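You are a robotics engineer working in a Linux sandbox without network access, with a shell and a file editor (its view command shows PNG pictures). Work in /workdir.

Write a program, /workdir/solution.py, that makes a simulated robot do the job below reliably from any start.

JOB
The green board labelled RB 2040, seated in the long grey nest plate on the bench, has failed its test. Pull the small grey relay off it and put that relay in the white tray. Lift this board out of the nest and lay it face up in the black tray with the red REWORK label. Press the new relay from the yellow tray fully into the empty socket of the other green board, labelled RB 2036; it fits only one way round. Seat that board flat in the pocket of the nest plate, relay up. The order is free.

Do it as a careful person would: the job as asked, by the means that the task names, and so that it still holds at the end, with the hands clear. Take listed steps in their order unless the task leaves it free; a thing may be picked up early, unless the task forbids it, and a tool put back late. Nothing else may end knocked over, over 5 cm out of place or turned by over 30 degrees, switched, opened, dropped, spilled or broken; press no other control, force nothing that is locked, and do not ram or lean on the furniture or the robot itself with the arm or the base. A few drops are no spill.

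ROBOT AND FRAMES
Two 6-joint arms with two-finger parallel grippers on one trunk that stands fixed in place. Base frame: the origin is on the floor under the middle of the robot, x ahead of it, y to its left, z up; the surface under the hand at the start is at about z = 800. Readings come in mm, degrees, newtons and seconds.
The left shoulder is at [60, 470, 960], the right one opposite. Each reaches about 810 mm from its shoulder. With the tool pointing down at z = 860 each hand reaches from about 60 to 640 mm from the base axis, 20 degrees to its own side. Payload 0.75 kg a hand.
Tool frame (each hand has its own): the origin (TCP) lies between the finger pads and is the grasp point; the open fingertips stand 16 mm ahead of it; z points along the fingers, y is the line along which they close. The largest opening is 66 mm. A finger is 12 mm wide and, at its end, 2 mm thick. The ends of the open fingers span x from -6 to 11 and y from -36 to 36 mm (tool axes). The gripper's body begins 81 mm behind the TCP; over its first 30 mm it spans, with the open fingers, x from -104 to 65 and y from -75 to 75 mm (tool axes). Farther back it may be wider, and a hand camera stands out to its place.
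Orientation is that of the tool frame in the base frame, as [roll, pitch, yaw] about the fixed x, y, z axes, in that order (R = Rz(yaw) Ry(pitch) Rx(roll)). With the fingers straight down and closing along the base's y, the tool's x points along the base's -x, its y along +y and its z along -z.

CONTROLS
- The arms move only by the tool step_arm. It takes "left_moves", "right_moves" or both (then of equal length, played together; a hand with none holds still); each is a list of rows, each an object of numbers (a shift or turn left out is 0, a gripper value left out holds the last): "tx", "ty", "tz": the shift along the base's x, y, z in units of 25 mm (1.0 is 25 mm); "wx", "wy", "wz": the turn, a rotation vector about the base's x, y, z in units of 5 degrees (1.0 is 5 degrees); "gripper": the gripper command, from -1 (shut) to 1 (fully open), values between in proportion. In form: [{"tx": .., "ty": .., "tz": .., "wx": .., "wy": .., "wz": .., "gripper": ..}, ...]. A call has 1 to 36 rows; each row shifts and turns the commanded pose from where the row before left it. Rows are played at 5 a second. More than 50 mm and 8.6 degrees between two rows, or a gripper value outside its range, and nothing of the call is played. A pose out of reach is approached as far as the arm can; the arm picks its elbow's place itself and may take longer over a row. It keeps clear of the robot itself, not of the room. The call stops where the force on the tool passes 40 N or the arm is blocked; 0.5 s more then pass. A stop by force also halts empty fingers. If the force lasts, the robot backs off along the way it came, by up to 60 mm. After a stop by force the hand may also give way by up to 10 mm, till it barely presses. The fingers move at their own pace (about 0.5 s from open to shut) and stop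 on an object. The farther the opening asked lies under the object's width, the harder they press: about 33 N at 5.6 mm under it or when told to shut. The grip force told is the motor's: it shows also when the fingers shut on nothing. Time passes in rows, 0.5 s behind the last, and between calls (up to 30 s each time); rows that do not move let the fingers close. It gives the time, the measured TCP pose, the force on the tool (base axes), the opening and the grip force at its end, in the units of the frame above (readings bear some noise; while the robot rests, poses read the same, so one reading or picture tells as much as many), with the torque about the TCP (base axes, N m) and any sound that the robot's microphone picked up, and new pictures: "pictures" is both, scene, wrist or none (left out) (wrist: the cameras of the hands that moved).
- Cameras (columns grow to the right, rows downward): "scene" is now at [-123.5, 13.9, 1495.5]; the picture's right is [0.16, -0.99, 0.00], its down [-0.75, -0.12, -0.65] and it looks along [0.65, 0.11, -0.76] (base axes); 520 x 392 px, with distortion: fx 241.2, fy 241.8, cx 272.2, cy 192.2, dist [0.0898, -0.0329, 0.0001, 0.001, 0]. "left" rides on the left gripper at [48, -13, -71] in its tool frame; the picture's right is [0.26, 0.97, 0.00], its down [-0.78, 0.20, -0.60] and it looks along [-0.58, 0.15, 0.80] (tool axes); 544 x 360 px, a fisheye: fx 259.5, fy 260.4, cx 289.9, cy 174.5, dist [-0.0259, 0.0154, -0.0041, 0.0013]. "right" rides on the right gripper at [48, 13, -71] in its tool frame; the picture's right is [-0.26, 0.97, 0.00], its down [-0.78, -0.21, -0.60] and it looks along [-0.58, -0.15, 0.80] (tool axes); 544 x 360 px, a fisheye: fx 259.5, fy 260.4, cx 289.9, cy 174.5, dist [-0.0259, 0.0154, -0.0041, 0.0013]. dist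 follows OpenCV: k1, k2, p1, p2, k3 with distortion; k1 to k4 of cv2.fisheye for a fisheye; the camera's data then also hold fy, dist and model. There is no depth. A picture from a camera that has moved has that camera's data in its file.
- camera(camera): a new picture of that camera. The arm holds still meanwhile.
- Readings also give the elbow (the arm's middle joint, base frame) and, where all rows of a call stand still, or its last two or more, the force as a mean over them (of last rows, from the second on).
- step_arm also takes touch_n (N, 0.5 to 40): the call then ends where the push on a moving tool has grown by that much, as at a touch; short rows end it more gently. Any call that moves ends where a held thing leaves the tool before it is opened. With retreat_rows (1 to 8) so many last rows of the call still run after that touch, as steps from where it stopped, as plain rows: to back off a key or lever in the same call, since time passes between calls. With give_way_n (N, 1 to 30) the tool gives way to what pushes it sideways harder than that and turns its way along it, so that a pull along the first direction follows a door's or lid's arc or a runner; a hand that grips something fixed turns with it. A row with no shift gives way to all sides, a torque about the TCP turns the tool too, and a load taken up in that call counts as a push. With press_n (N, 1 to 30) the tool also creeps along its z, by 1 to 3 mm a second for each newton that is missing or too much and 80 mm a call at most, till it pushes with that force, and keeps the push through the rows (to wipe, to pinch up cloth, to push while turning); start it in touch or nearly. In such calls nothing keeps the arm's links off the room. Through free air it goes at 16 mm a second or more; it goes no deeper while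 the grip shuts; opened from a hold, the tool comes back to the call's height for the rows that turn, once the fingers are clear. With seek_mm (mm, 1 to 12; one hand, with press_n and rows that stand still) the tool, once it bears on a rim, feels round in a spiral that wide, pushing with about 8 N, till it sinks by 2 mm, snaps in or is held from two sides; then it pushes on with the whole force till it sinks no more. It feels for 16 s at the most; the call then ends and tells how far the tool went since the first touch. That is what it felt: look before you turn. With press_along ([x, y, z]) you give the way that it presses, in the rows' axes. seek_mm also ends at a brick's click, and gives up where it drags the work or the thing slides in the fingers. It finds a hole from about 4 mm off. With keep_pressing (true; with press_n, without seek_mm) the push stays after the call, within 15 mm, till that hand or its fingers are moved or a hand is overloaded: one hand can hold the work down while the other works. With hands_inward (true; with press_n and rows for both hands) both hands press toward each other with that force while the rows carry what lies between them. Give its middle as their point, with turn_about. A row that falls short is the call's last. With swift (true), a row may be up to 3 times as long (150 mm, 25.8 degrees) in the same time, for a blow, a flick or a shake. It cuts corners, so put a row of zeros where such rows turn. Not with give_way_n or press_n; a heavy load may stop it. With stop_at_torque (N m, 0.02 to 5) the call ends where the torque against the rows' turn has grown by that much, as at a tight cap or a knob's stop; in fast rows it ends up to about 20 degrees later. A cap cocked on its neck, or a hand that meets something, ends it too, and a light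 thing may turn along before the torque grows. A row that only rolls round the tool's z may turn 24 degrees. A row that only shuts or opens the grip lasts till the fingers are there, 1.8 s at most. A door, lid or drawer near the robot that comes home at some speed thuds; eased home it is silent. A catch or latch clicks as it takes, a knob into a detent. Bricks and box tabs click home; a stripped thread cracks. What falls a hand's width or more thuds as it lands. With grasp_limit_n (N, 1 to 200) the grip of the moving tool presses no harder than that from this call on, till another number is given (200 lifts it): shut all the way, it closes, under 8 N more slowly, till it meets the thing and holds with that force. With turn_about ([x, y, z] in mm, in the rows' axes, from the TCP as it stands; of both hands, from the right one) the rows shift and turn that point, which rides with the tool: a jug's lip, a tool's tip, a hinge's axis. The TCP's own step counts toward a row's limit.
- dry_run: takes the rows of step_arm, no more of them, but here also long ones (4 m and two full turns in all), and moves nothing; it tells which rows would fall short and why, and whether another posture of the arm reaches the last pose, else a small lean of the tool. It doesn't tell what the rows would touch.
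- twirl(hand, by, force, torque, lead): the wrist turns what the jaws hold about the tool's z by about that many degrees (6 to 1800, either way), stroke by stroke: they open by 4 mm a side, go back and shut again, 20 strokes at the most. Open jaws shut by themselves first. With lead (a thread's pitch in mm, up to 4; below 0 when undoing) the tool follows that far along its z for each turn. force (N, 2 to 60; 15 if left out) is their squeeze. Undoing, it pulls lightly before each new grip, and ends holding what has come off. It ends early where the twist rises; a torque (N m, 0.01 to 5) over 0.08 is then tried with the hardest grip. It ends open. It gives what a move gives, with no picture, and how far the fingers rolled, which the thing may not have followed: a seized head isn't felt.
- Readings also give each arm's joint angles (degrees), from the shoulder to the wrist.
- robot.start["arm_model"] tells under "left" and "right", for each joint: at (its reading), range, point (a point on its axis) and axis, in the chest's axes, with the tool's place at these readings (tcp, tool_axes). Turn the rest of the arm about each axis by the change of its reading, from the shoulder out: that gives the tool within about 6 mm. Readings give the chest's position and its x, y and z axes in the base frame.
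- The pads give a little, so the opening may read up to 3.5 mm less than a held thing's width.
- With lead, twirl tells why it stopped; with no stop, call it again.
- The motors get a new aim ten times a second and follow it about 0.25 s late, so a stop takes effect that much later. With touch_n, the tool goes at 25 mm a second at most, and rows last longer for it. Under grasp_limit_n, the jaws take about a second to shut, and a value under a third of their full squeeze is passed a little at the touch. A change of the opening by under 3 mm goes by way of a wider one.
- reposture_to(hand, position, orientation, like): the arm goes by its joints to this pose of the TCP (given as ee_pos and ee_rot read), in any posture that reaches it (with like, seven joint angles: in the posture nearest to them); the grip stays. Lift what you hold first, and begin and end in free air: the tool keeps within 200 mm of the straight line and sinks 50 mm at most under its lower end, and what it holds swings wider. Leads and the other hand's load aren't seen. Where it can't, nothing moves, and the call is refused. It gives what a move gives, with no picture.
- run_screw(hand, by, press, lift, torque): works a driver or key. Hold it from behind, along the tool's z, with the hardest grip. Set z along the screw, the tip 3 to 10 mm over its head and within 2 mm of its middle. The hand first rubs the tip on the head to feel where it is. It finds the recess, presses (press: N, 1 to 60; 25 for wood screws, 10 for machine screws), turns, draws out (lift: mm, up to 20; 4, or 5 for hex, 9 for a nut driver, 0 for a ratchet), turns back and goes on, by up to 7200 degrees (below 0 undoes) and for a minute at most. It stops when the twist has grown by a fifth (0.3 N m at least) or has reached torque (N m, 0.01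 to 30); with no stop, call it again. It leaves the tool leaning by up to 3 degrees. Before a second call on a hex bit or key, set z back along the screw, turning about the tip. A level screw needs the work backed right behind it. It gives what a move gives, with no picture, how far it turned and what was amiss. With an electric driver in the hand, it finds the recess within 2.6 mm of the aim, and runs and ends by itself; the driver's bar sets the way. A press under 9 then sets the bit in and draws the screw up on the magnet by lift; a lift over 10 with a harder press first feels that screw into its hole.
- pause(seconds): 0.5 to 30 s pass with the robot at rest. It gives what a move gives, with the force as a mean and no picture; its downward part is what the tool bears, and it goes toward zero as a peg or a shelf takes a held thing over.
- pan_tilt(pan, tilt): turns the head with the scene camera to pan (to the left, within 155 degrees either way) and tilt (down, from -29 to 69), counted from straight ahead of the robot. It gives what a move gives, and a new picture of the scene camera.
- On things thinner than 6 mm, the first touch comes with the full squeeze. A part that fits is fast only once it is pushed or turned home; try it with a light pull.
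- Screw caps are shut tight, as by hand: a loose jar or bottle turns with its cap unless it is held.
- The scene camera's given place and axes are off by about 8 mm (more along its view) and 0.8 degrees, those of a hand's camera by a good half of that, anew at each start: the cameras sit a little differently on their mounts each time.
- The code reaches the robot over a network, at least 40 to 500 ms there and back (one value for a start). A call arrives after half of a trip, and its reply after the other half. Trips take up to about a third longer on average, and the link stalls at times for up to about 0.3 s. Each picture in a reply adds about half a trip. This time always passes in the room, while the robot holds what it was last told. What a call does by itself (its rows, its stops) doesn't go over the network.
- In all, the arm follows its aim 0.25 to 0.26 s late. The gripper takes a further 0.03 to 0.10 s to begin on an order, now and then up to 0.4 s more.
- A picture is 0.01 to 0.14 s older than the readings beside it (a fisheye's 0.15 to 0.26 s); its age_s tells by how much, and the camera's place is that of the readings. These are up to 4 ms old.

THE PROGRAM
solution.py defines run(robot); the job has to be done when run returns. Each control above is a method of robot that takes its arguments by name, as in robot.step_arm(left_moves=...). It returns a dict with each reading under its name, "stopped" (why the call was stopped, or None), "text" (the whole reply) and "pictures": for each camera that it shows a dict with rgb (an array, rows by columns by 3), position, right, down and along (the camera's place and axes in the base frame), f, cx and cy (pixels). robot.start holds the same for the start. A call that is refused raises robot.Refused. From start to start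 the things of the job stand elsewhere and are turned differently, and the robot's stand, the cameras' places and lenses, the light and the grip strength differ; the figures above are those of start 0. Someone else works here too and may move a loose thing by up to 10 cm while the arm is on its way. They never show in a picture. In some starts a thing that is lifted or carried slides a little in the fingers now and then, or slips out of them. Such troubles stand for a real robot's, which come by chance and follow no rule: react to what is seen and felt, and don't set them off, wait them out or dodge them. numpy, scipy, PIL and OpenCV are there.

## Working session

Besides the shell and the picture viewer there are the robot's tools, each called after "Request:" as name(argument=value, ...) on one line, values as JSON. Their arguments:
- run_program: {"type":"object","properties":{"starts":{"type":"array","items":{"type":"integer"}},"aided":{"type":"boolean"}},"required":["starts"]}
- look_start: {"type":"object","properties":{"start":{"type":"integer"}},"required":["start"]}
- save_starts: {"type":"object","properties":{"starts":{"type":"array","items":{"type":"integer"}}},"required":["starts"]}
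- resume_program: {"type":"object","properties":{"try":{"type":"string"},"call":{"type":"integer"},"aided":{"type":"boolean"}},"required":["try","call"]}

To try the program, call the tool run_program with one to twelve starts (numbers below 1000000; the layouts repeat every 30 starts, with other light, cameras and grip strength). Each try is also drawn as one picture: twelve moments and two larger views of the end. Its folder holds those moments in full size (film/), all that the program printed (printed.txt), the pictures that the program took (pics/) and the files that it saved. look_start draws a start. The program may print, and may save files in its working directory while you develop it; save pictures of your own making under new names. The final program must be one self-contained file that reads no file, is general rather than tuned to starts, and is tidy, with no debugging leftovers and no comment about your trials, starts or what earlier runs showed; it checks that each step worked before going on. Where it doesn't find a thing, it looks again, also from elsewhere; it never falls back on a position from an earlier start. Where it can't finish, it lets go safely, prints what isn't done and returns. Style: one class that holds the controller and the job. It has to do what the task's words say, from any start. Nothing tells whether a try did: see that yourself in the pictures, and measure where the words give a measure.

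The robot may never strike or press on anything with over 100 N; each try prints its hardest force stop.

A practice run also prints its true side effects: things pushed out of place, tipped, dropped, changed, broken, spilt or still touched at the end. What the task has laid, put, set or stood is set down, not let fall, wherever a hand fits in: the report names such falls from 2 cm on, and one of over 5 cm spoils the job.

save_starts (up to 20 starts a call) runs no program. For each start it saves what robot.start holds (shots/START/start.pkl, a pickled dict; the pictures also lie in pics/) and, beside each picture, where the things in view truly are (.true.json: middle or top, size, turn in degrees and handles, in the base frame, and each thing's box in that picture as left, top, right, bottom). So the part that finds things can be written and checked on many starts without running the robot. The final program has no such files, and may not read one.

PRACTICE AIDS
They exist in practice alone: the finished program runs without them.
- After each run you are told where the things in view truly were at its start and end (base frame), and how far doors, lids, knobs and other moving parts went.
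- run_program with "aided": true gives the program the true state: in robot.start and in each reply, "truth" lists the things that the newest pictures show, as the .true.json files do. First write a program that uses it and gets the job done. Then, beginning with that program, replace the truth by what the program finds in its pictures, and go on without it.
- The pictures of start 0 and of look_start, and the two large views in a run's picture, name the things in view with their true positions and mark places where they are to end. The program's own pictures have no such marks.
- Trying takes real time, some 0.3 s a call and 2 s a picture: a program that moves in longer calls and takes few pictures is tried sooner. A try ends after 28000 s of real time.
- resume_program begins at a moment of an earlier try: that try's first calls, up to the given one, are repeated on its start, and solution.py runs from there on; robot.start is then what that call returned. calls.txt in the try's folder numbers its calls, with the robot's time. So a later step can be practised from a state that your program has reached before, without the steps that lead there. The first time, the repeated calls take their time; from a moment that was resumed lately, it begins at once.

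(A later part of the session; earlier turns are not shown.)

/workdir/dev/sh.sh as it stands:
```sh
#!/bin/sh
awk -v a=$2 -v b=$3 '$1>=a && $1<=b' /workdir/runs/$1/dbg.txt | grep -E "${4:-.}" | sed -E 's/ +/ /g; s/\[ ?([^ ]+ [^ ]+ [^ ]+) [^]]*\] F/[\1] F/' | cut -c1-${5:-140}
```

Request:
run_program(starts=[59,31,34,40,43,45,46,48,49,83,85,89], aided=true)

```text
start 59: the program ran to its end; ended at 473 s after 180 calls; force stops 0; side effects: none; picture: runs/031_start59/film.png
truly, at the start (base frame, mm): relay board middle [541.0, 10.0, 816.0], turned 90.0 degrees; plug-in relay middle [537.0, 28.0, 820.0], turned 90.0 degrees; weighing tray middle [361.0, 10.0, 817.0], turned 90.0 degrees; rework tray top [371.0, -210.0, 804.0], turned 90.0 degrees; empty-socket board middle [290.0, 205.0, 806.0], turned 98.0 degrees; grey nest pocket top [541.0, 10.0, 809.0], turned 90.0 degrees; rework tray middle [371.0, -210.0, 811.0], turned 90.0 degrees; nest plate middle [541.0, -20.0, 812.0], turned 90.0 degrees; plug-in relay middle [486.0, 265.0, 810.0], turned 90.0 degrees; relay tray middle [471.0, 290.0, 809.0], turned 90.0 degrees
truly, at the end (base frame, mm): relay board middle [379.0, -187.0, 810.0], turned 90.0 degrees; plug-in relay middle [372.0, 18.0, 810.0], turned 90.0 degrees; weighing tray middle [361.0, 10.0, 817.0], turned 90.0 degrees; rework tray top [371.0, -210.0, 804.0], turned 90.0 degrees; empty-socket board middle [542.0, 10.0, 816.0], turned 90.0 degrees; grey nest pocket top [541.0, 10.0, 809.0], turned 90.0 degrees; lid valve lever middle [552.0, -495.0, 896.0], turned to -25.0 degrees (shut -25.0, open 25.0); rework tray middle [371.0, -210.0, 811.0], turned 90.0 degrees; relay tray middle [471.0, 290.0, 809.0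], turned 90.0 degrees; start button middle [555.0, 497.0, 860.0], slid to -0.0 (shut 0.0, open 4.0); reset button middle [555.0, 555.0, 860.0], slid to -0.0 (shut 0.0, open 4.0); emergency stop button middle [620.0, 505.0, 878.0], slid to 0.0 (shut 0.0, open 8.0); mode dial middle [580.0, 630.0, 864.0], turned to 0.0 degrees (shut 0.0, open 120.0); tool drawer middle [408.0, -460.0, 617.0], slid to 0.0 (shut 0.0, open 380.0); tester power switch middle [580.0, 698.0, 864.0], turned to 60.0 degrees (shut 0.0, open 60.0)
truly, parts that move: start button slides from 0 (shut) to 4 (open) mm: -0 at the start, -0 to -0 on the way, -0 at the end; reset button slides from 0 (shut) to 4 (open) mm: -0 at the start, -0 to -0 on the way, -0 at the end; emergency stop button slides from 0 (shut) to 8 (open) mm: 0 at the start, 0 to 0 on the way, 0 at the end; mode dial turns from 0 (shut) to 120 (open) degrees: 0 at the start, 0 to 0 on the way, 0 at the end; tester power switch turns from 0 (shut) to 60 (open) degrees: 60 at the start, 60 to 60 on the way, 60 at the end; lid valve lever turns from -25 (shut) to 25 (open) degrees: -25 at the start, -25 to -25 on the way, -25 at the end; tool drawer slides from 0 (shut) to 380 (open) mm: 0 at the start, 0 to 0 on the way, 0 at the end; acrylic lid turns from 0 (shut) to 80 (open) degrees: -0 at the start, -0 to -0 on the way, -0 at the end
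Done: putting the old relay in the white tray
Done: laying board RB 2040 in the black tray
Done: pressing the new relay into board RB 2036
Done: seating board RB 2036 in the nest

start 31: the program ran to its end; ended at 451 s after 160 calls; force stops 0; side effects: none; picture: runs/031_start31/film.png
truly, at the start (base frame, mm): relay board middle [548.0, 60.0, 816.0], turned 90.0 degrees; plug-in relay middle [544.0, 78.0, 820.0], turned 90.0 degrees; weighing tray middle [362.0, 81.0, 817.0], turned 95.0 degrees; rework tray top [352.0, -192.0, 804.0], turned 84.0 degrees; empty-socket board middle [341.0, 270.0, 806.0], turned 53.0 degrees; grey nest pocket top [548.0, 60.0, 809.0], turned 90.0 degrees; rework tray middle [352.0, -192.0, 811.0], turned 84.0 degrees; nest plate middle [548.0, 30.0, 812.0], turned 90.0 degrees; plug-in relay middle [493.0, 315.0, 810.0], turned 90.0 degrees; relay tray middle [478.0, 340.0, 809.0], turned 90.0 degrees; lid valve lever middle [552.0, -445.0, 896.0], turned to -25.0 degrees (shut -25.0, open 25.0)
truly, at the end (base frame, mm): relay board middle [358.0, -144.0, 810.0], turned 84.0 degrees; plug-in relay middle [369.0, 77.0, 810.0], turned 96.0 degrees; weighing tray middle [362.0, 81.0, 817.0], turned 95.0 degrees; rework tray top [352.0, -192.0, 804.0], turned 84.0 degrees; empty-socket board middle [548.0, 61.0, 816.0], turned 90.0 degrees; grey nest pocket top [548.0, 60.0, 809.0], turned 90.0 degrees; lid valve lever middle [552.0, -445.0, 896.0], turned to -25.0 degrees (shut -25.0, open 25.0); relay tray middle [478.0, 340.0, 809.0], turned 90.0 degrees; rework tray middle [352.0, -192.0, 811.0], turned 84.0 degrees; start button middle [555.0, 547.0, 860.0], slid to -0.0 (shut 0.0,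 open 4.0); reset button middle [555.0, 605.0, 860.0], slid to -0.0 (shut 0.0, open 4.0); emergency stop button middle [620.0, 555.0, 878.0], slid to 0.0 (shut 0.0, open 8.0); tool drawer middle [408.0, -410.0, 617.0], slid to 0.0 (shut 0.0, open 380.0)
truly, parts that move: lid valve lever turns from -25 (shut) to 25 (open) degrees: -25 at the start, -25 to -25 on the way, -25 at the end; start button slides from 0 (shut) to 4 (open) mm: -0 at the start, -0 to -0 on the way, -0 at the end; reset button slides from 0 (shut) to 4 (open) mm: -0 at the start, -0 to -0 on the way, -0 at the end; emergency stop button slides from 0 (shut) to 8 (open) mm: 0 at the start, 0 to 0 on the way, 0 at the end; mode dial turns from 0 (shut) to 120 (open) degrees: 0 at the start, 0 to 0 on the way, 0 at the end; tool drawer slides from 0 (shut) to 380 (open) mm: 0 at the start, 0 to 0 on the way, 0 at the end; acrylic lid turns from 0 (shut) to 80 (open) degrees: -0 at the start, -0 to -0 on the way, -0 at the end; outer clamp bar turns from 0 (shut) to 88 (open) degrees: 0 at the start, 0 to 0 on the way, 0 at the end
Done: putting the old relay in the white tray
Done: laying board RB 2040 in the black tray
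Done: pressing the new relay into board RB 2036
Done: seating board RB 2036 in the nest

start 34: the program ran to its end; ended at 477 s after 175 calls; force stops 0; side effects: none; picture: runs/031_start34/film.png
truly, at the start (base frame, mm): relay board middle [500.0, 193.0, 816.0], turned 90.0 degrees; plug-in relay middle [496.0, 211.0, 820.0], turned 90.0 degrees; weighing tray middle [294.0, 241.0, 817.0], turned -126.0 degrees; rework tray top [330.0, -27.0, 804.0], turned 90.0 degrees; empty-socket board middle [290.0, 445.0, 806.0], turned 7.0 degrees; grey nest pocket top [500.0, 193.0, 809.0], turned 90.0 degrees; lid valve lever middle [552.0, -495.0, 896.0], turned to -25.0 degrees (shut -25.0, open 25.0); plug-in relay middle [445.0, 448.0, 810.0], turned 90.0 degrees; relay tray middle [430.0, 473.0, 809.0], turned 90.0 degrees; start button middle [555.0, 497.0, 860.0], slid to -0.0 (shut 0.0, open 4.0); reset button middle [555.0, 555.0, 860.0], slid to -0.0 (shut 0.0, open 4.0); emergency stop button middle [620.0, 505.0, 878.0], slid to 0.0 (shut 0.0, open 8.0); tool drawer middle [408.0, -460.0, 617.0], slid to 0.0 (shut 0.0, open 380.0); mode dial middle [580.0, 630.0, 864.0], turned to 0.0 degrees (shut 0.0, open 120.0)
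truly, at the end (base frame, mm): relay board middle [320.0, -2.0, 810.0], turned -90.0 degrees; plug-in relay middle [309.0, 238.0, 810.0], turned -97.0 degrees; weighing tray middle [294.0, 241.0, 817.0], turned -126.0 degrees; rework tray top [330.0, -27.0, 804.0], turned 90.0 degrees; empty-socket board middle [500.0, 194.0, 816.0], turned 90.0 degrees; grey nest pocket top [499.0, 193.0, 809.0], turned 90.0 degrees; relay tray middle [430.0, 473.0, 809.0], turned 90.0 degrees; lid valve lever middle [552.0, -495.0, 896.0], turned to -25.0 degrees (shut -25.0, open 25.0); reset button middle [555.0, 555.0, 860.0], slid to -0.0 (shut 0.0, open 4.0); plug-in relay middle [496.0, 212.0, 820.0], turned 89.0 degrees; emergency stop button middle [620.0, 505.0, 878.0], slid to 0.0 (shut 0.0, open 8.0); mode dial middle [580.0, 630.0, 864.0], turned to 0.0 degrees (shut 0.0, open 120.0); tool drawer middle [408.0, -460.0, 617.0], slid to 0.0 (shut 0.0, open 380.0); nest plate middle [499.0, 163.0, 812.0], turned 90.0 degrees; tester power switch middle [580.0, 698.0, 864.0], turned to 60.0 degrees (shut 0.0, open 60.0)
truly, parts that move: lid valve lever turns from -25 (shut) to 25 (open) degrees: -25 at the start, -25 to -25 on the way, -25 at the end; start button slides from 0 (shut) to 4 (open) mm: -0 at the start, -0 to -0 on the way, -0 at the end; reset button slides from 0 (shut) to 4 (open) mm: -0 at the start, -0 to -0 on the way, -0 at the end; emergency stop button slides from 0 (shut) to 8 (open) mm: 0 at the start, 0 to 0 on the way, 0 at the end; tool drawer slides from 0 (shut) to 380 (open) mm: 0 at the start, 0 to 0 on the way, 0 at the end; mode dial turns from 0 (shut) to 120 (open) degrees: 0 at the start, 0 to 0 on the way, 0 at the end; tester power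 switch turns from 0 (shut) to 60 (open) degrees: 60 at the start, 60 to 60 on the way, 60 at the end; outer clamp bar turns from 0 (shut) to 88 (open) degrees: 0 at the start, 0 to 0 on the way, 0 at the end
Trouble: board RB 2036 slipped out of the left hand
Done: putting the old relay in the white tray
Done: laying board RB 2040 in the black tray
Done: pressing the new relay into board RB 2036
Done: seating board RB 2036 in the nest

start 40: the program ran to its end; ended at 561 s after 206 calls; force stops 0; side effects: none; picture: runs/031_start40/film.png
truly, at the start (base frame, mm): relay board middle [500.0, 129.0, 816.0], turned 90.0 degrees; plug-in relay middle [496.0, 147.0, 820.0], turned 90.0 degrees; weighing tray middle [296.0, 128.0, 817.0], turned 170.0 degrees; rework tray top [330.0, -91.0, 804.0], turned 90.0 degrees; empty-socket board middle [263.0, 380.0, 806.0], turned -89.0 degrees; grey nest pocket top [500.0, 129.0, 809.0], turned 90.0 degrees; rework tray middle [330.0, -91.0, 811.0], turned 90.0 degrees; relay tray middle [430.0, 409.0, 809.0], turned 90.0 degrees; nest plate middle [500.0, 99.0, 812.0], turned 90.0 degrees; plug-in relay middle [445.0, 384.0, 810.0], turned 90.0 degrees; start button middle [555.0, 547.0, 860.0], slid to -0.0 (shut 0.0, open 4.0); reset button middle [555.0, 605.0, 860.0], slid to -0.0 (shut 0.0, open 4.0); emergency stop button middle [620.0, 555.0, 878.0], slid to 0.0 (shut 0.0, open 8.0); mode dial middle [580.0, 680.0, 864.0], turned to 0.0 degrees (shut 0.0, open 120.0); tester power switch middle [580.0, 748.0, 864.0], turned to 60.0 degrees (shut 0.0, open 60.0)
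truly, at the end (base frame, mm): relay board middle [335.0, -71.0, 810.0], turned -88.0 degrees; plug-in relay middle [297.0, 123.0, 810.0], turned -97.0 degrees; weighing tray middle [296.0, 128.0, 817.0], turned 170.0 degrees; rework tray top [329.0, -91.0, 804.0], turned 90.0 degrees; empty-socket board middle [500.0, 129.0, 816.0], turned 90.0 degrees; grey nest pocket top [499.0, 130.0, 809.0], turned 90.0 degrees; relay tray middle [430.0, 409.0, 809.0], turned 90.0 degrees; lid valve lever middle [552.0, -445.0, 896.0], turned to -25.0 degrees (shut -25.0, open 25.0); start button middle [555.0, 547.0, 860.0], slid to -0.0 (shut 0.0, open 4.0); reset button middle [555.0, 605.0, 860.0], slid to -0.0 (shut 0.0, open 4.0); emergency stop button middle [620.0, 555.0, 878.0], slid to 0.0 (shut 0.0, open 8.0); rework tray middle [329.0, -91.0, 811.0], turned 90.0 degrees; mode dial middle [580.0, 680.0, 864.0], turned to 0.0 degrees (shut 0.0, open 120.0); tool drawer middle [408.0, -410.0, 617.0], slid to 0.0 (shut 0.0, open 380.0); plug-in relay middle [496.0, 147.0, 820.0], turned 91.0 degrees
truly, parts that move: start button slides from 0 (shut) to 4 (open) mm: -0 at the start, -0 to -0 on the way, -0 at the end; reset button slides from 0 (shut) to 4 (open) mm: -0 at the start, -0 to -0 on the way, -0 at the end; emergency stop button slides from 0 (shut) to 8 (open) mm: 0 at the start, 0 to 0 on the way, 0 at the end; mode dial turns from 0 (shut) to 120 (open) degrees: 0 at the start, 0 to 0 on the way, 0 at the end; tester power switch turns from 0 (shut) to 60 (open) degrees: 60 at the start, 60 to 60 on the way, 60 at the end; lid valve lever turns from -25 (shut) to 25 (open) degrees: -25 at the start, -25 to -25 on the way, -25 at the end; tool drawer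 slides from 0 (shut) to 380 (open) mm: 0 at the start, 0 to 0 on the way, 0 at the end; acrylic lid turns from 0 (shut) to 80 (open) degrees: -0 at the start, -0 to -0 on the way, -0 at the end
Trouble: board RB 2040 slipped out of the left hand
Done: putting the old relay in the white tray
Done: laying board RB 2040 in the black tray
Done: pressing the new relay into board RB 2036
Done: seating board RB 2036 in the nest

start 43: the program ran to its end; ended at 518 s after 161 calls; force stops 0; side effects: none; picture: runs/031_start43/film.png
truly, at the start (base frame, mm): relay board middle [550.0, 135.0, 816.0], turned 90.0 degrees; plug-in relay middle [546.0, 153.0, 820.0], turned 90.0 degrees; weighing tray middle [370.0, 135.0, 817.0], turned 90.0 degrees; rework tray top [380.0, -85.0, 804.0], turned 90.0 degrees; empty-socket board middle [354.0, 273.0, 806.0], turned -28.0 degrees; grey nest pocket top [550.0, 135.0, 809.0], turned 90.0 degrees; rework tray middle [380.0, -85.0, 811.0], turned 90.0 degrees; plug-in relay middle [495.0, 390.0, 810.0], turned 90.0 degrees; relay tray middle [480.0, 415.0, 809.0], turned 90.0 degrees; nest plate middle [550.0, 105.0, 812.0], turned 90.0 degrees; start button middle [605.0, 547.0, 860.0], slid to -0.0 (shut 0.0, open 4.0); emergency stop button middle [670.0, 555.0, 878.0], slid to 0.0 (shut 0.0, open 8.0)
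truly, at the end (base frame, mm): relay board middle [375.0, -44.0, 810.0], turned 92.0 degrees; plug-in relay middle [372.0, 109.0, 810.0], turned 90.0 degrees; weighing tray middle [370.0, 135.0, 817.0], turned 90.0 degrees; rework tray top [380.0, -85.0, 804.0], turned 90.0 degrees; empty-socket board middle [550.0, 135.0, 816.0], turned 90.0 degrees; grey nest pocket top [550.0, 135.0, 809.0], turned 90.0 degrees; relay tray middle [480.0, 415.0, 809.0], turned 90.0 degrees; lid valve lever middle [602.0, -445.0, 896.0], turned to -25.0 degrees (shut -25.0, open 25.0); rework tray middle [380.0, -85.0, 811.0], turned 90.0 degrees; tool drawer middle [458.0, -410.0, 617.0], slid to 0.0 (shut 0.0, open 380.0)
truly, parts that move: start button slides from 0 (shut) to 4 (open) mm: -0 at the start, -0 to -0 on the way, -0 at the end; emergency stop button slides from 0 (shut) to 8 (open) mm: 0 at the start, 0 to 0 on the way, 0 at the end; lid valve lever turns from -25 (shut) to 25 (open) degrees: -25 at the start, -25 to -25 on the way, -25 at the end; reset button slides from 0 (shut) to 4 (open) mm: -0 at the start, -0 to -0 on the way, -0 at the end; acrylic lid turns from 0 (shut) to 80 (open) degrees: -0 at the start, -0 to -0 on the way, -0 at the end; outer clamp bar turns from 0 (shut) to 88 (open) degrees: 0 at the start, 0 to 0 on the way, 0 at the end; outer toggle clamp turns from 0 (shut) to 58 (open) degrees: -0 at the start, -0 to -0 on the way, -0 at the end; grey nest probes slides from 0 (shut) to 2 (open) mm: -0 at the start, -0 to -0 on the way, -0 at the end
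Done: putting the old relay in the white tray
Done: laying board RB 2040 in the black tray
Done: pressing the new relay into board RB 2036
Done: seating board RB 2036 in the nest

start 45: the program ran to its end; ended at 1502 s after 382 calls; force stops 5, the hardest at 40 N; side effects: none; picture: runs/031_start45/film.png
truly, at the start (base frame, mm): relay board middle [500.0, -161.0, 816.0], turned 90.0 degrees; plug-in relay middle [496.0, -143.0, 820.0], turned 90.0 degrees; weighing tray middle [317.0, -123.0, 817.0], turned -91.0 degrees; rework tray top [330.0, -381.0, 804.0], turned 90.0 degrees; empty-socket board middle [300.0, 41.0, 806.0], turned -74.0 degrees; grey nest pocket top [500.0, -161.0, 809.0], turned 90.0 degrees; plug-in relay middle [445.0, 94.0, 810.0], turned 90.0 degrees; relay tray middle [430.0, 119.0, 809.0], turned 90.0 degrees; rework tray middle [330.0, -381.0, 811.0], turned 90.0 degrees; lid valve lever middle [552.0, -495.0, 896.0], turned to -25.0 degrees (shut -25.0, open 25.0); nest plate middle [500.0, -191.0, 812.0], turned 90.0 degrees
truly, at the end (base frame, mm): relay board middle [313.0, -335.0, 810.0], turned 91.0 degrees; plug-in relay middle [301.0, -124.0, 810.0], turned 153.0 degrees; weighing tray middle [319.0, -118.0, 817.0], turned -91.0 degrees; rework tray top [329.0, -381.0, 804.0], turned 90.0 degrees; empty-socket board middle [499.0, -160.0, 816.0], turned 90.0 degrees; grey nest pocket top [498.0, -161.0, 809.0], turned 90.0 degrees; rework tray middle [329.0, -381.0, 811.0], turned 90.0 degrees; lid valve lever middle [552.0, -495.0, 896.0], turned to -25.0 degrees (shut -25.0, open 25.0); start button middle [555.0, 497.0, 860.0], slid to -0.0 (shut 0.0, open 4.0); reset button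 middle [555.0, 555.0, 860.0], slid to -0.0 (shut 0.0, open 4.0); emergency stop button middle [620.0, 505.0, 878.0], slid to 0.0 (shut 0.0, open 8.0); mode dial middle [580.0, 630.0, 864.0], turned to 0.0 degrees (shut 0.0, open 120.0); nest plate middle [498.0, -191.0, 812.0], turned 90.0 degrees; tool drawer middle [408.0, -460.0, 617.0], slid to 0.0 (shut 0.0, open 380.0); tester power switch middle [580.0, 698.0, 864.0], turned to 60.0 degrees (shut 0.0, open 60.0); plug-in relay middle [495.0, -142.0, 820.0], turned 90.0 degrees
truly, parts that move: lid valve lever turns from -25 (shut) to 25 (open) degrees: -25 at the start, -25 to -25 on the way, -25 at the end; start button slides from 0 (shut) to 4 (open) mm: -0 at the start, -0 to -0 on the way, -0 at the end; reset button slides from 0 (shut) to 4 (open) mm: -0 at the start, -0 to -0 on the way, -0 at the end; emergency stop button slides from 0 (shut) to 8 (open) mm: 0 at the start, 0 to 0 on the way, 0 at the end; mode dial turns from 0 (shut) to 120 (open) degrees: 0 at the start, 0 to 0 on the way, 0 at the end; tester power switch turns from 0 (shut) to 60 (open) degrees: 60 at the start, 60 to 60 on the way, 60 at the end; tool drawer slides from 0 (shut) to 380 (open) mm: 0 at the start, 0 to 0 on the way, 0 at the end; acrylic lid turns from 0 (shut) to 80 (open) degrees: -0 at the start, -0 to -0 on the way, -0 at the end
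Trouble: the old relay has come off its board
Trouble: the right hand cannot reach [472. -36. 868.]
Trouble: the right arm was stopped: stopped in row 4 (right hand): the force on the tool passed its limit at 40 N (the readings are from after the stop); the commanded pose is now the measured one
Trouble: the right arm was stopped: stopped in row 4 (right hand): the force on the tool passed its limit at 40 N (the readings are from after the stop); the commanded pose is now the measured one
Trouble: the right arm was stopped: stopped in row 5 (right hand): the force on the tool passed its limit at 40 N (the readings are from after the stop); the commanded pose is now the measured one
Trouble: the old board is not known to be out of the nest
Trouble: the old board is not known to be out of the nest
Trouble: the old relay is not to be seen near [ 305. -128.]
Trouble: the old relay is not to be seen near [ 305. -128.]
Trouble: the old board is not known to be out of the nest
Trouble: the old board is not known to be out of the nest
Trouble: the old relay is not to be seen near [ 305. -128.]
Trouble: the old relay is not to be seen near [ 305. -128.]
Trouble: board RB 2036 does not go in
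Trouble: the old relay is not to be seen near [ 305. -128.]
Done: putting the old relay in the white tray
Done: laying board RB 2040 in the black tray
Done: pressing the new relay into board RB 2036
Done: seating board RB 2036 in the nest

start 46: the program ran to its end; ended at 551 s after 166 calls; force stops 0; side effects: none; picture: runs/031_start46/film.png
truly, at the start (base frame, mm): relay board middle [500.0, 24.0, 816.0], turned 90.0 degrees; plug-in relay middle [496.0, 42.0, 820.0], turned 90.0 degrees; weighing tray middle [320.0, 24.0, 817.0], turned 90.0 degrees; rework tray top [299.0, -237.0, 804.0], turned -93.0 degrees; empty-socket board middle [295.0, 278.0, 806.0], turned 1.0 degrees; grey nest pocket top [500.0, 24.0, 809.0], turned 90.0 degrees; plug-in relay middle [445.0, 279.0, 810.0], turned 90.0 degrees; relay tray middle [430.0, 304.0, 809.0], turned 90.0 degrees; rework tray middle [299.0, -237.0, 811.0], turned -93.0 degrees; nest plate middle [500.0, -6.0, 812.0], turned 90.0 degrees; emergency stop button middle [620.0, 455.0, 878.0], slid to 0.0 (shut 0.0, open 8.0)
truly, at the end (base frame, mm): relay board middle [306.0, -212.0, 810.0], turned 85.0 degrees; plug-in relay middle [319.0, 90.0, 810.0], turned 91.0 degrees; weighing tray middle [314.0, 93.0, 817.0], turned 90.0 degrees; rework tray top [299.0, -237.0, 804.0], turned -93.0 degrees; empty-socket board middle [503.0, 24.0, 816.0], turned 90.0 degrees; grey nest pocket top [502.0, 23.0, 809.0], turned 90.0 degrees; rework tray middle [299.0, -237.0, 811.0], turned -93.0 degrees; relay tray middle [430.0, 304.0, 809.0], turned 90.0 degrees; lid valve lever middle [552.0, -545.0, 896.0], turned to -25.0 degrees (shut -25.0, open 25.0); mode dial middle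 [580.0, 580.0, 864.0], turned to 0.0 degrees (shut 0.0, open 120.0); emergency stop button middle [620.0, 455.0, 878.0], slid to 0.0 (shut 0.0, open 8.0); tester power switch middle [580.0, 648.0, 864.0], turned to 60.0 degrees (shut 0.0, open 60.0); tool drawer middle [408.0, -510.0, 617.0], slid to 0.0 (shut 0.0, open 380.0)
truly, parts that move: emergency stop button slides from 0 (shut) to 8 (open) mm: 0 at the start, 0 to 0 on the way, 0 at the end; mode dial turns from 0 (shut) to 120 (open) degrees: 0 at the start, 0 to 0 on the way, 0 at the end; tester power switch turns from 0 (shut) to 60 (open) degrees: 60 at the start, 60 to 60 on the way, 60 at the end; lid valve lever turns from -25 (shut) to 25 (open) degrees: -25 at the start, -25 to -25 on the way, -25 at the end; tool drawer slides from 0 (shut) to 380 (open) mm: 0 at the start, 0 to 0 on the way, 0 at the end; start button slides from 0 (shut) to 4 (open) mm: -0 at the start, -0 to -0 on the way, -0 at the end; reset button slides from 0 (shut) to 4 (open) mm: -0 at the start, -0 to -0 on the way, -0 at the end; acrylic lid turns from 0 (shut) to 80 (open) degrees: -0 at the start, -0 to -0 on the way, -0 at the end
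Done: putting the old relay in the white tray
Done: laying board RB 2040 in the black tray
Done: pressing the new relay into board RB 2036
Done: seating board RB 2036 in the nest

start 48: the program ran to its end; ended at 481 s after 167 calls; force stops 0; side effects: none; picture: runs/031_start48/film.png
truly, at the start (base frame, mm): relay board middle [500.0, 108.0, 816.0], turned 90.0 degrees; plug-in relay middle [496.0, 126.0, 820.0], turned 90.0 degrees; weighing tray middle [295.0, 118.0, 817.0], turned -164.0 degrees; rework tray top [330.0, -112.0, 804.0], turned 90.0 degrees; empty-socket board middle [272.0, 280.0, 806.0], turned -106.0 degrees; grey nest pocket top [500.0, 108.0, 809.0], turned 90.0 degrees; rework tray middle [330.0, -112.0, 811.0], turned 90.0 degrees; nest plate middle [500.0, 78.0, 812.0], turned 90.0 degrees; plug-in relay middle [445.0, 363.0, 810.0], turned 90.0 degrees; relay tray middle [430.0, 388.0, 809.0], turned 90.0 degrees; start button middle [555.0, 547.0, 860.0], slid to -0.0 (shut 0.0, open 4.0)
truly, at the end (base frame, mm): relay board middle [326.0, -60.0, 810.0], turned 91.0 degrees; plug-in relay middle [297.0, 120.0, 810.0], turned 106.0 degrees; weighing tray middle [296.0, 117.0, 817.0], turned -164.0 degrees; rework tray top [330.0, -112.0, 804.0], turned 90.0 degrees; empty-socket board middle [499.0, 109.0, 816.0], turned 90.0 degrees; grey nest pocket top [500.0, 108.0, 809.0], turned 90.0 degrees; relay tray middle [430.0, 388.0, 809.0], turned 90.0 degrees; lid valve lever middle [552.0, -445.0, 896.0], turned to -25.0 degrees (shut -25.0, open 25.0); start button middle [555.0, 547.0, 860.0], slid to -0.0 (shut 0.0, open 4.0); reset button middle [555.0, 605.0, 860.0], slid to -0.0 (shut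 0.0, open 4.0); emergency stop button middle [620.0, 555.0, 878.0], slid to 0.0 (shut 0.0, open 8.0); rework tray middle [330.0, -112.0, 811.0], turned 90.0 degrees; tool drawer middle [408.0, -410.0, 617.0], slid to 0.0 (shut 0.0, open 380.0); mode dial middle [580.0, 680.0, 864.0], turned to 0.0 degrees (shut 0.0, open 120.0); plug-in relay middle [495.0, 127.0, 820.0], turned 90.0 degrees
truly, parts that move: start button slides from 0 (shut) to 4 (open) mm: -0 at the start, -0 to -0 on the way, -0 at the end; reset button slides from 0 (shut) to 4 (open) mm: -0 at the start, -0 to -0 on the way, -0 at the end; emergency stop button slides from 0 (shut) to 8 (open) mm: 0 at the start, 0 to 0 on the way, 0 at the end; mode dial turns from 0 (shut) to 120 (open) degrees: 0 at the start, 0 to 0 on the way, 0 at the end; lid valve lever turns from -25 (shut) to 25 (open) degrees: -25 at the start, -25 to -25 on the way, -25 at the end; tool drawer slides from 0 (shut) to 380 (open) mm: 0 at the start, 0 to 0 on the way, 0 at the end; acrylic lid turns from 0 (shut) to 80 (open) degrees: -0 at the start, -0 to -0 on the way, -0 at the end; outer clamp bar turns from 0 (shut) to 88 (open) degrees: 0 at the start, 0 to 0 on the way, 0 at the end
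Done: putting the old relay in the white tray
Done: laying board RB 2040 in the black tray
Done: pressing the new relay into board RB 2036
Done: seating board RB 2036 in the nest

start 49: the program ran to its end; ended at 547 s after 195 calls; force stops 0; side effects: none; picture: runs/031_start49/film.png
truly, at the start (base frame, mm): relay board middle [500.0, -180.0, 816.0], turned 90.0 degrees; plug-in relay middle [496.0, -162.0, 820.0], turned 90.0 degrees; weighing tray middle [303.0, -167.0, 817.0], turned -6.0 degrees; rework tray top [287.0, -403.0, 804.0], turned -88.0 degrees; empty-socket board middle [295.0, 42.0, 806.0], turned 141.0 degrees; grey nest pocket top [500.0, -180.0, 809.0], turned 90.0 degrees; lid valve lever middle [552.0, -545.0, 896.0], turned to -25.0 degrees (shut -25.0, open 25.0); plug-in relay middle [445.0, 75.0, 810.0], turned 90.0 degrees; relay tray middle [430.0, 100.0, 809.0], turned 90.0 degrees; rework tray middle [287.0, -403.0, 811.0], turned -88.0 degrees; nest plate middle [500.0, -210.0, 812.0], turned 90.0 degrees
truly, at the end (base frame, mm): relay board middle [286.0, -406.0, 810.0], turned 94.0 degrees; plug-in relay middle [318.0, -156.0, 810.0], turned -172.0 degrees; weighing tray middle [303.0, -166.0, 817.0], turned -6.0 degrees; rework tray top [287.0, -403.0, 804.0], turned -88.0 degrees; empty-socket board middle [499.0, -180.0, 816.0], turned 90.0 degrees; grey nest pocket top [500.0, -180.0, 809.0], turned 90.0 degrees; rework tray middle [287.0, -403.0, 811.0], turned -88.0 degrees; start button middle [555.0, 447.0, 860.0], slid to -0.0 (shut 0.0, open 4.0); lid valve lever middle [552.0, -545.0, 896.0], turned to -25.0 degrees (shut -25.0, open 25.0); reset button middle [555.0,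 505.0, 860.0], slid to -0.0 (shut 0.0, open 4.0); emergency stop button middle [620.0, 455.0, 878.0], slid to 0.0 (shut 0.0, open 8.0); nest plate middle [500.0, -210.0, 812.0], turned 90.0 degrees; grey nest probes middle [498.0, -180.0, 808.0], slid to -0.0 (shut 0.0, open 2.0); plug-in relay middle [495.0, -162.0, 820.0], turned 90.0 degrees; tool drawer middle [408.0, -510.0, 617.0], slid to 0.0 (shut 0.0, open 380.0); relay tray middle [430.0, 100.0, 809.0], turned 90.0 degrees
truly, parts that move: lid valve lever turns from -25 (shut) to 25 (open) degrees: -25 at the start, -25 to -25 on the way, -25 at the end; emergency stop button slides from 0 (shut) to 8 (open) mm: 0 at the start, 0 to 0 on the way, 0 at the end; tool drawer slides from 0 (shut) to 380 (open) mm: 0 at the start, 0 to 0 on the way, 0 at the end; start button slides from 0 (shut) to 4 (open) mm: -0 at the start, -0 to -0 on the way, -0 at the end; reset button slides from 0 (shut) to 4 (open) mm: -0 at the start, -0 to -0 on the way, -0 at the end; acrylic lid turns from 0 (shut) to 80 (open) degrees: -0 at the start, -0 to -0 on the way, -0 at the end; mode dial turns from 0 (shut) to 120 (open) degrees: 0 at the start, 0 to 0 on the way, 0 at the end; inner clamp bar turns from 0 (shut) to 88 (open) degrees: 0 at the start, 0 to 0 on the way, 0 at the end
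Done: putting the old relay in the white tray
Done: laying board RB 2040 in the black tray
Done: pressing the new relay into board RB 2036
Done: seating board RB 2036 in the nest

start 83: the program ran to its end; ended at 532 s after 181 calls; force stops 0; side effects: none; picture: runs/031_start83/film.png
truly, at the start (base frame, mm): relay board middle [500.0, 15.0, 816.0], turned 90.0 degrees; plug-in relay middle [496.0, 33.0, 820.0], turned 90.0 degrees; weighing tray middle [320.0, 15.0, 817.0], turned 90.0 degrees; rework tray top [379.0, -337.0, 804.0], turned 172.0 degrees; empty-socket board middle [280.0, 181.0, 806.0], turned -64.0 degrees; grey nest pocket top [500.0, 15.0, 809.0], turned 90.0 degrees; plug-in relay middle [445.0, 270.0, 810.0], turned 90.0 degrees; relay tray middle [430.0, 295.0, 809.0], turned 90.0 degrees; nest plate middle [500.0, -15.0, 812.0], turned 90.0 degrees; rework tray middle [379.0, -337.0, 811.0], turned 172.0 degrees; start button middle [555.0, 447.0, 860.0], slid to -0.0 (shut 0.0, open 4.0); reset button middle [555.0, 505.0, 860.0], slid to -0.0 (shut 0.0, open 4.0); emergency stop button middle [620.0, 455.0, 878.0], slid to 0.0 (shut 0.0, open 8.0); mode dial middle [580.0, 580.0, 864.0], turned to 0.0 degrees (shut 0.0, open 120.0)
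truly, at the end (base frame, mm): relay board middle [357.0, -360.0, 810.0], turned -9.0 degrees; plug-in relay middle [328.0, 7.0, 810.0], turned 59.0 degrees; weighing tray middle [321.0, 14.0, 817.0], turned 90.0 degrees; rework tray top [379.0, -337.0, 804.0], turned 172.0 degrees; empty-socket board middle [500.0, 16.0, 816.0], turned 91.0 degrees; grey nest pocket top [500.0, 15.0, 809.0], turned 90.0 degrees; rework tray middle [379.0, -337.0, 811.0], turned 172.0 degrees; relay tray middle [430.0, 295.0, 809.0], turned 90.0 degrees; start button middle [555.0, 447.0, 860.0], slid to -0.0 (shut 0.0, open 4.0); reset button middle [555.0, 505.0, 860.0], slid to -0.0 (shut 0.0, open 4.0); lid valve lever middle [552.0, -545.0, 896.0], turned to -25.0 degrees (shut -25.0, open 25.0); mode dial middle [580.0, 580.0, 864.0], turned to 0.0 degrees (shut 0.0, open 120.0); emergency stop button middle [620.0, 455.0, 878.0], slid to 0.0 (shut 0.0, open 8.0); tester power switch middle [580.0, 648.0, 864.0], turned to 60.0 degrees (shut 0.0, open 60.0); tool drawer middle [408.0, -510.0, 617.0], slid to 0.0 (shut 0.0, open 380.0)
truly, parts that move: start button slides from 0 (shut) to 4 (open) mm: -0 at the start, -0 to -0 on the way, -0 at the end; reset button slides from 0 (shut) to 4 (open) mm: -0 at the start, -0 to -0 on the way, -0 at the end; emergency stop button slides from 0 (shut) to 8 (open) mm: 0 at the start, 0 to 0 on the way, 0 at the end; mode dial turns from 0 (shut) to 120 (open) degrees: 0 at the start, 0 to 0 on the way, 0 at the end; tester power switch turns from 0 (shut) to 60 (open) degrees: 60 at the start, 60 to 60 on the way, 60 at the end; lid valve lever turns from -25 (shut) to 25 (open) degrees: -25 at the start, -25 to -25 on the way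, -25 at the end; tool drawer slides from 0 (shut) to 380 (open) mm: 0 at the start, 0 to 0 on the way, 0 at the end; acrylic lid turns from 0 (shut) to 80 (open) degrees: -0 at the start, -0 to -0 on the way, -0 at the end
Done: putting the old relay in the white tray
Done: laying board RB 2040 in the black tray
Done: pressing the new relay into board RB 2036
Done: seating board RB 2036 in the nest

start 85: the program ran to its end; ended at 433 s after 158 calls; force stops 0; side effects: none; picture: runs/031_start85/film.png
truly, at the start (base frame, mm): relay board middle [550.0, 44.0, 816.0], turned 90.0 degrees; plug-in relay middle [546.0, 62.0, 820.0], turned 90.0 degrees; weighing tray middle [353.0, 44.0, 817.0], turned 74.0 degrees; rework tray top [349.0, -187.0, 804.0], turned -89.0 degrees; empty-socket board middle [358.0, 196.0, 806.0], turned -172.0 degrees; grey nest pocket top [550.0, 44.0, 809.0], turned 90.0 degrees; rework tray middle [349.0, -187.0, 811.0], turned -89.0 degrees; nest plate middle [550.0, 14.0, 812.0], turned 90.0 degrees; plug-in relay middle [495.0, 299.0, 810.0], turned 90.0 degrees; relay tray middle [480.0, 324.0, 809.0], turned 90.0 degrees
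truly, at the end (base frame, mm): relay board middle [345.0, -159.0, 810.0], turned 92.0 degrees; plug-in relay middle [358.0, 46.0, 810.0], turned 88.0 degrees; weighing tray middle [353.0, 44.0, 817.0], turned 74.0 degrees; rework tray top [349.0, -187.0, 804.0], turned -89.0 degrees; empty-socket board middle [550.0, 43.0, 816.0], turned 90.0 degrees; grey nest pocket top [549.0, 44.0, 809.0], turned 90.0 degrees; relay tray middle [480.0, 324.0, 809.0], turned 90.0 degrees; rework tray middle [349.0, -187.0, 811.0], turned -89.0 degrees; lid valve lever middle [602.0, -495.0, 896.0], turned to -25.0 degrees (shut -25.0, open 25.0); start button middle [605.0, 497.0, 860.0], slid to -0.0 (shut 0.0, open 4.0); reset button middle [605.0, 555.0, 860.0], slid to -0.0 (shut 0.0, open 4.0); emergency stop button middle [670.0, 505.0, 878.0], slid to 0.0 (shut 0.0, open 8.0); mode dial middle [630.0, 630.0, 864.0], turned to 0.0 degrees (shut 0.0, open 120.0)
truly, parts that move: start button slides from 0 (shut) to 4 (open) mm: -0 at the start, -0 to -0 on the way, -0 at the end; reset button slides from 0 (shut) to 4 (open) mm: -0 at the start, -0 to -0 on the way, -0 at the end; emergency stop button slides from 0 (shut) to 8 (open) mm: 0 at the start, 0 to 0 on the way, 0 at the end; mode dial turns from 0 (shut) to 120 (open) degrees: 0 at the start, 0 to 0 on the way, 0 at the end; lid valve lever turns from -25 (shut) to 25 (open) degrees: -25 at the start, -25 to -25 on the way, -25 at the end; acrylic lid turns from 0 (shut) to 80 (open) degrees: -0 at the start, -0 to -0 on the way, -0 at the end; outer clamp bar turns from 0 (shut) to 88 (open) degrees: 0 at the start, 0 to 0 on the way, 0 at the end; outer toggle clamp turns from 0 (shut) to 58 (open) degrees: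 -0 at the start, -0 to -0 on the way, -0 at the end
Done: putting the old relay in the white tray
Done: laying board RB 2040 in the black tray
Done: pressing the new relay into board RB 2036
Done: seating board RB 2036 in the nest

start 89: the program ran to its end; ended at 444 s after 159 calls; force stops 0; side effects: none; picture: runs/031_start89/film.png
truly, at the start (base frame, mm): relay board middle [541.0, 10.0, 816.0], turned 90.0 degrees; plug-in relay middle [537.0, 28.0, 820.0], turned 90.0 degrees; weighing tray middle [361.0, 10.0, 817.0], turned 90.0 degrees; rework tray top [371.0, -210.0, 804.0], turned 90.0 degrees; empty-socket board middle [290.0, 205.0, 806.0], turned 98.0 degrees; grey nest pocket top [541.0, 10.0, 809.0], turned 90.0 degrees; rework tray middle [371.0, -210.0, 811.0], turned 90.0 degrees; nest plate middle [541.0, -20.0, 812.0], turned 90.0 degrees; plug-in relay middle [486.0, 265.0, 810.0], turned 90.0 degrees; relay tray middle [471.0, 290.0, 809.0], turned 90.0 degrees
truly, at the end (base frame, mm): relay board middle [369.0, -186.0, 810.0], turned 90.0 degrees; plug-in relay middle [365.0, 14.0, 810.0], turned 90.0 degrees; weighing tray middle [361.0, 10.0, 817.0], turned 90.0 degrees; rework tray top [371.0, -210.0, 804.0], turned 90.0 degrees; empty-socket board middle [542.0, 8.0, 816.0], turned 90.0 degrees; grey nest pocket top [541.0, 9.0, 809.0], turned 90.0 degrees; lid valve lever middle [552.0, -495.0, 896.0], turned to -25.0 degrees (shut -25.0, open 25.0); rework tray middle [371.0, -210.0, 811.0], turned 90.0 degrees; relay tray middle [471.0, 290.0, 809.0], turned 90.0 degrees; start button middle [555.0, 497.0, 860.0], slid to -0.0 (shut 0.0, open 4.0); reset button middle [555.0, 555.0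, 860.0], slid to -0.0 (shut 0.0, open 4.0); emergency stop button middle [620.0, 505.0, 878.0], slid to 0.0 (shut 0.0, open 8.0); mode dial middle [580.0, 630.0, 864.0], turned to 0.0 degrees (shut 0.0, open 120.0); tool drawer middle [408.0, -460.0, 617.0], slid to 0.0 (shut 0.0, open 380.0); tester power switch middle [580.0, 698.0, 864.0], turned to 60.0 degrees (shut 0.0, open 60.0)
truly, parts that move: start button slides from 0 (shut) to 4 (open) mm: -0 at the start, -0 to -0 on the way, -0 at the end; reset button slides from 0 (shut) to 4 (open) mm: -0 at the start, -0 to -0 on the way, -0 at the end; emergency stop button slides from 0 (shut) to 8 (open) mm: 0 at the start, 0 to 0 on the way, 0 at the end; mode dial turns from 0 (shut) to 120 (open) degrees: 0 at the start, 0 to 0 on the way, 0 at the end; tester power switch turns from 0 (shut) to 60 (open) degrees: 60 at the start, 60 to 60 on the way, 60 at the end; tool drawer slides from 0 (shut) to 380 (open) mm: 0 at the start, 0 to 0 on the way, 0 at the end; lid valve lever turns from -25 (shut) to 25 (open) degrees: -25 at the start, -25 to -25 on the way, -25 at the end; acrylic lid turns from 0 (shut) to 80 (open) degrees: -0 at the start, -0 to -0 on the way, -0 at the end
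Done: putting the old relay in the white tray
Done: laying board RB 2040 in the black tray
Done: pressing the new relay into board RB 2036
Done: seating board RB 2036 in the nest
```

```bash
cd /workdir; dev/sh.sh 031_start45 0 400 "TROUBLE|STOP|NOTE|plan_|TRUE|pick|let_go|set_aside" 130 | sed 's/the force on the tool passed its limit.*//' | head -110
```

```text
0 TRUE OB 500 -161 816 90 0
0 TRUE white 317 -123 -91 0
0 TRUE black 330 -381 90 0
0 TRUE NB 300 41 806 -74 0
0 TRUE yellow 430 119 90 0
0 TRUE relay 445 94 810 90 0
0 TRUE relay 496 -143 820 90 0
14 plan_pull -> (500.0,-40.0,804.6 y180.0 t0.0) right H(18.0,4.0,9.8 y-90 p-32 r0) H(-12.0,-16.0,0.0 y-60 p42 r0) 
14 plan_carry OB .. -> right H(18.0,4.0,9.2 y-90 p-24 r0) (500.0,-40.0,804.6 y180.0 t0.0) True 
22 pick right OB H(18.0,4.0,9.2 y-90 p-24 r0) -> 27.60
23 TRUE OB 501 -161 843 89 0
23 TRUE relay 498 -144 846 90 1
24 TRUE OB 504 -143 818 105 2
24 TRUE relay 480 -42 848 -179 3
24 NOTE heard pop
25 TROUBLE remove_old_relay the old relay has come off its board
26 TRUE relay 481 -42 825 -179 3
27 TRUE relay 482 -40 827 150 2
29 TRUE relay 480 -41 820 152 7
30 TRUE relay 479 -40 810 152 7
30 set_aside right -> 
32 TRUE relay 479 -39 809 152 0
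34 let_go right -> 
38 plan_carry the old relay .. -> right H(0.0,0.0,-5.4 y0 p16 r0) (309.2,-125.3,816.0 y150.0 t0.0) True 
46 pick right the old relay H(0.0,0.0,-5.4 y0 p16 r0) -> 11.70
46 TROUBLE move the right hand cannot reach [472. -36. 868.]
48 TRUE relay 479 -39 819 152 0
49 set_aside right -> 
53 let_go right -> 
54 STOP stopped in row 4 (right hand): 
54 TROUBLE travel the right arm was stopped: stopped in row 4 (right hand): 
56 STOP stopped in row 4 (right hand): 
56 TROUBLE travel the right arm was stopped: stopped in row 4 (right hand): 
57 STOP stopped in row 5 (right hand): 
57 TROUBLE travel the right arm was stopped: stopped in row 5 (right hand): 
67 plan_carry the new relay .. -> left H(0.0,0.0,-6.7 y0 p0 r0) (309.3,22.6,812.1 y-74.0 t0.0) True 
72 plan_carry the new relay .. -> left H(0.0,0.0,-6.0 y0 p8 r0) (309.3,22.6,812.1 y-74.0 t0.0) True 
78 pick left the new relay H(0.0,0.0,-6.0 y0 p8 r0) -> 11.90
79 TRUE relay 445 94 840 91 1
80 TRUE relay 308 26 835 -73 6
83 TRUE relay 308 26 837 -73 6
84 TRUE relay 307 24 825 -75 3
86 TRUE relay 310 23 822 -74 3
87 TRUE relay 309 24 809 -74 2
87 NOTE heard snap
91 TRUE NB 300 40 815 -74 1
91 TRUE relay 308 23 819 -74 1
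93 TRUE NB 300 39 806 -74 0
93 TRUE relay 309 22 809 -74 0
97 let_go left -> 
106 TROUBLE seat_new_board the old board is not known to be out of the nest
107 TROUBLE seat_new_board the old board is not known to be out of the nest
110 plan_carry the old relay .. -> right H(0.0,0.0,-5.4 y180 p-16 r0) (309.2,-125.3,816.0 y150.0 t0.0) True 
115 STOP stopped in row 8 (right hand): 
116 STOP stopped in row 3 (right hand): 
117 TRUE relay 474 -45 809 151 90
118 TRUE OB 505 -141 818 105 2
118 TRUE relay 475 -43 809 152 90
120 TRUE relay 478 -37 809 152 91
120 pick right the old relay H(0.0,0.0,-5.4 y180 p-16 r0) -> 10.90
121 TRUE relay 481 -32 861 154 95
122 TRUE relay 301 -128 850 152 94
125 TRUE relay 304 -129 821 152 93
126 TRUE white 321 -118 -91 0
126 TRUE relay 305 -124 810 152 93
127 TRUE relay 304 -125 811 153 95
128 TRUE relay 304 -124 810 153 90
129 TRUE white 319 -118 -91 0
130 TRUE relay 301 -124 810 153 90
130 let_go right -> 
146 TROUBLE remove_old_relay the old relay is not to be seen near [ 305. -128.]
163 TROUBLE locate the old relay is not to be seen near [ 305. -128.]
165 TROUBLE seat_new_board the old board is not known to be out of the nest
166 TROUBLE seat_new_board the old board is not known to be out of the nest
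182 TROUBLE locate the old relay is not to be seen near [ 305. -128.]
199 TROUBLE locate the old relay is not to be seen near [ 305. -128.]
207 plan_carry OB .. -> right H(18.1,4.0,1.5 y-90 p-8 r0) (314.2,-335.3,805.6 y90.0 t0.0) True 
215 TRUE OB 507 -142 818 105 2
215 pick right OB H(18.1,4.0,1.5 y-90 p-8 r0) -> 31.90
216 TRUE OB 510 -139 863 105 3
217 TRUE OB 315 -337 859 90 4
220 TRUE OB 311 -334 821 91 1
221 TRUE OB 314 -332 810 90 0
223 TRUE OB 314 -335 810 91 0
225 let_go right -> 
234 plan_carry NB .. -> right H(18.0,4.0,7.2 y90 p0 r0) (498.3,-162.8,809.3 y90.5 t0.0) True 
237 plan_carry NB .. -> right H(18.0,4.0,7.2 y0 p0 r0) (498.3,-162.8,809.3 y90.5 t0.0) True 
250 pick right NB H(18.0,4.0,7.2 y0 p0 r0) -> 11.50
251 TRUE NB 301 37 860 -75 1
251 TRUE relay 310 21 864 -75 0
252 TRUE NB 498 -157 855 88 3
252 TRUE relay 495 -139 859 88 3
253 TRUE NB 500 -158 855 90 2
253 TRUE relay 497 -140 859 90 2
257 TRUE NB 501 -157 832 90 1
257 TRUE relay 497 -139 836 90 1
259 TRUE NB 500 -159 826 90 1
259 TRUE relay 496 -141 829 90 1
260 TRUE NB 502 -156 818 90 1
260 TRUE relay 498 -139 822 90 1
262 TRUE NB 499 -162 827 90 1
262 TRUE relay 495 -144 831 90 1
263 TRUE NB 501 -159 816 90 0
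263 TRUE relay 497 -141 820 90 1
265 TRUE NB 499 -159 826 90 1
266 TRUE NB 500 -158 819 90 1
266 TRUE relay 496 -140 823 90 1
268 TRUE NB 500 -161 826 90 1
269 TRUE NB 503 -157 819 90 0
271 TRUE NB 499 -162 827 90 1
```

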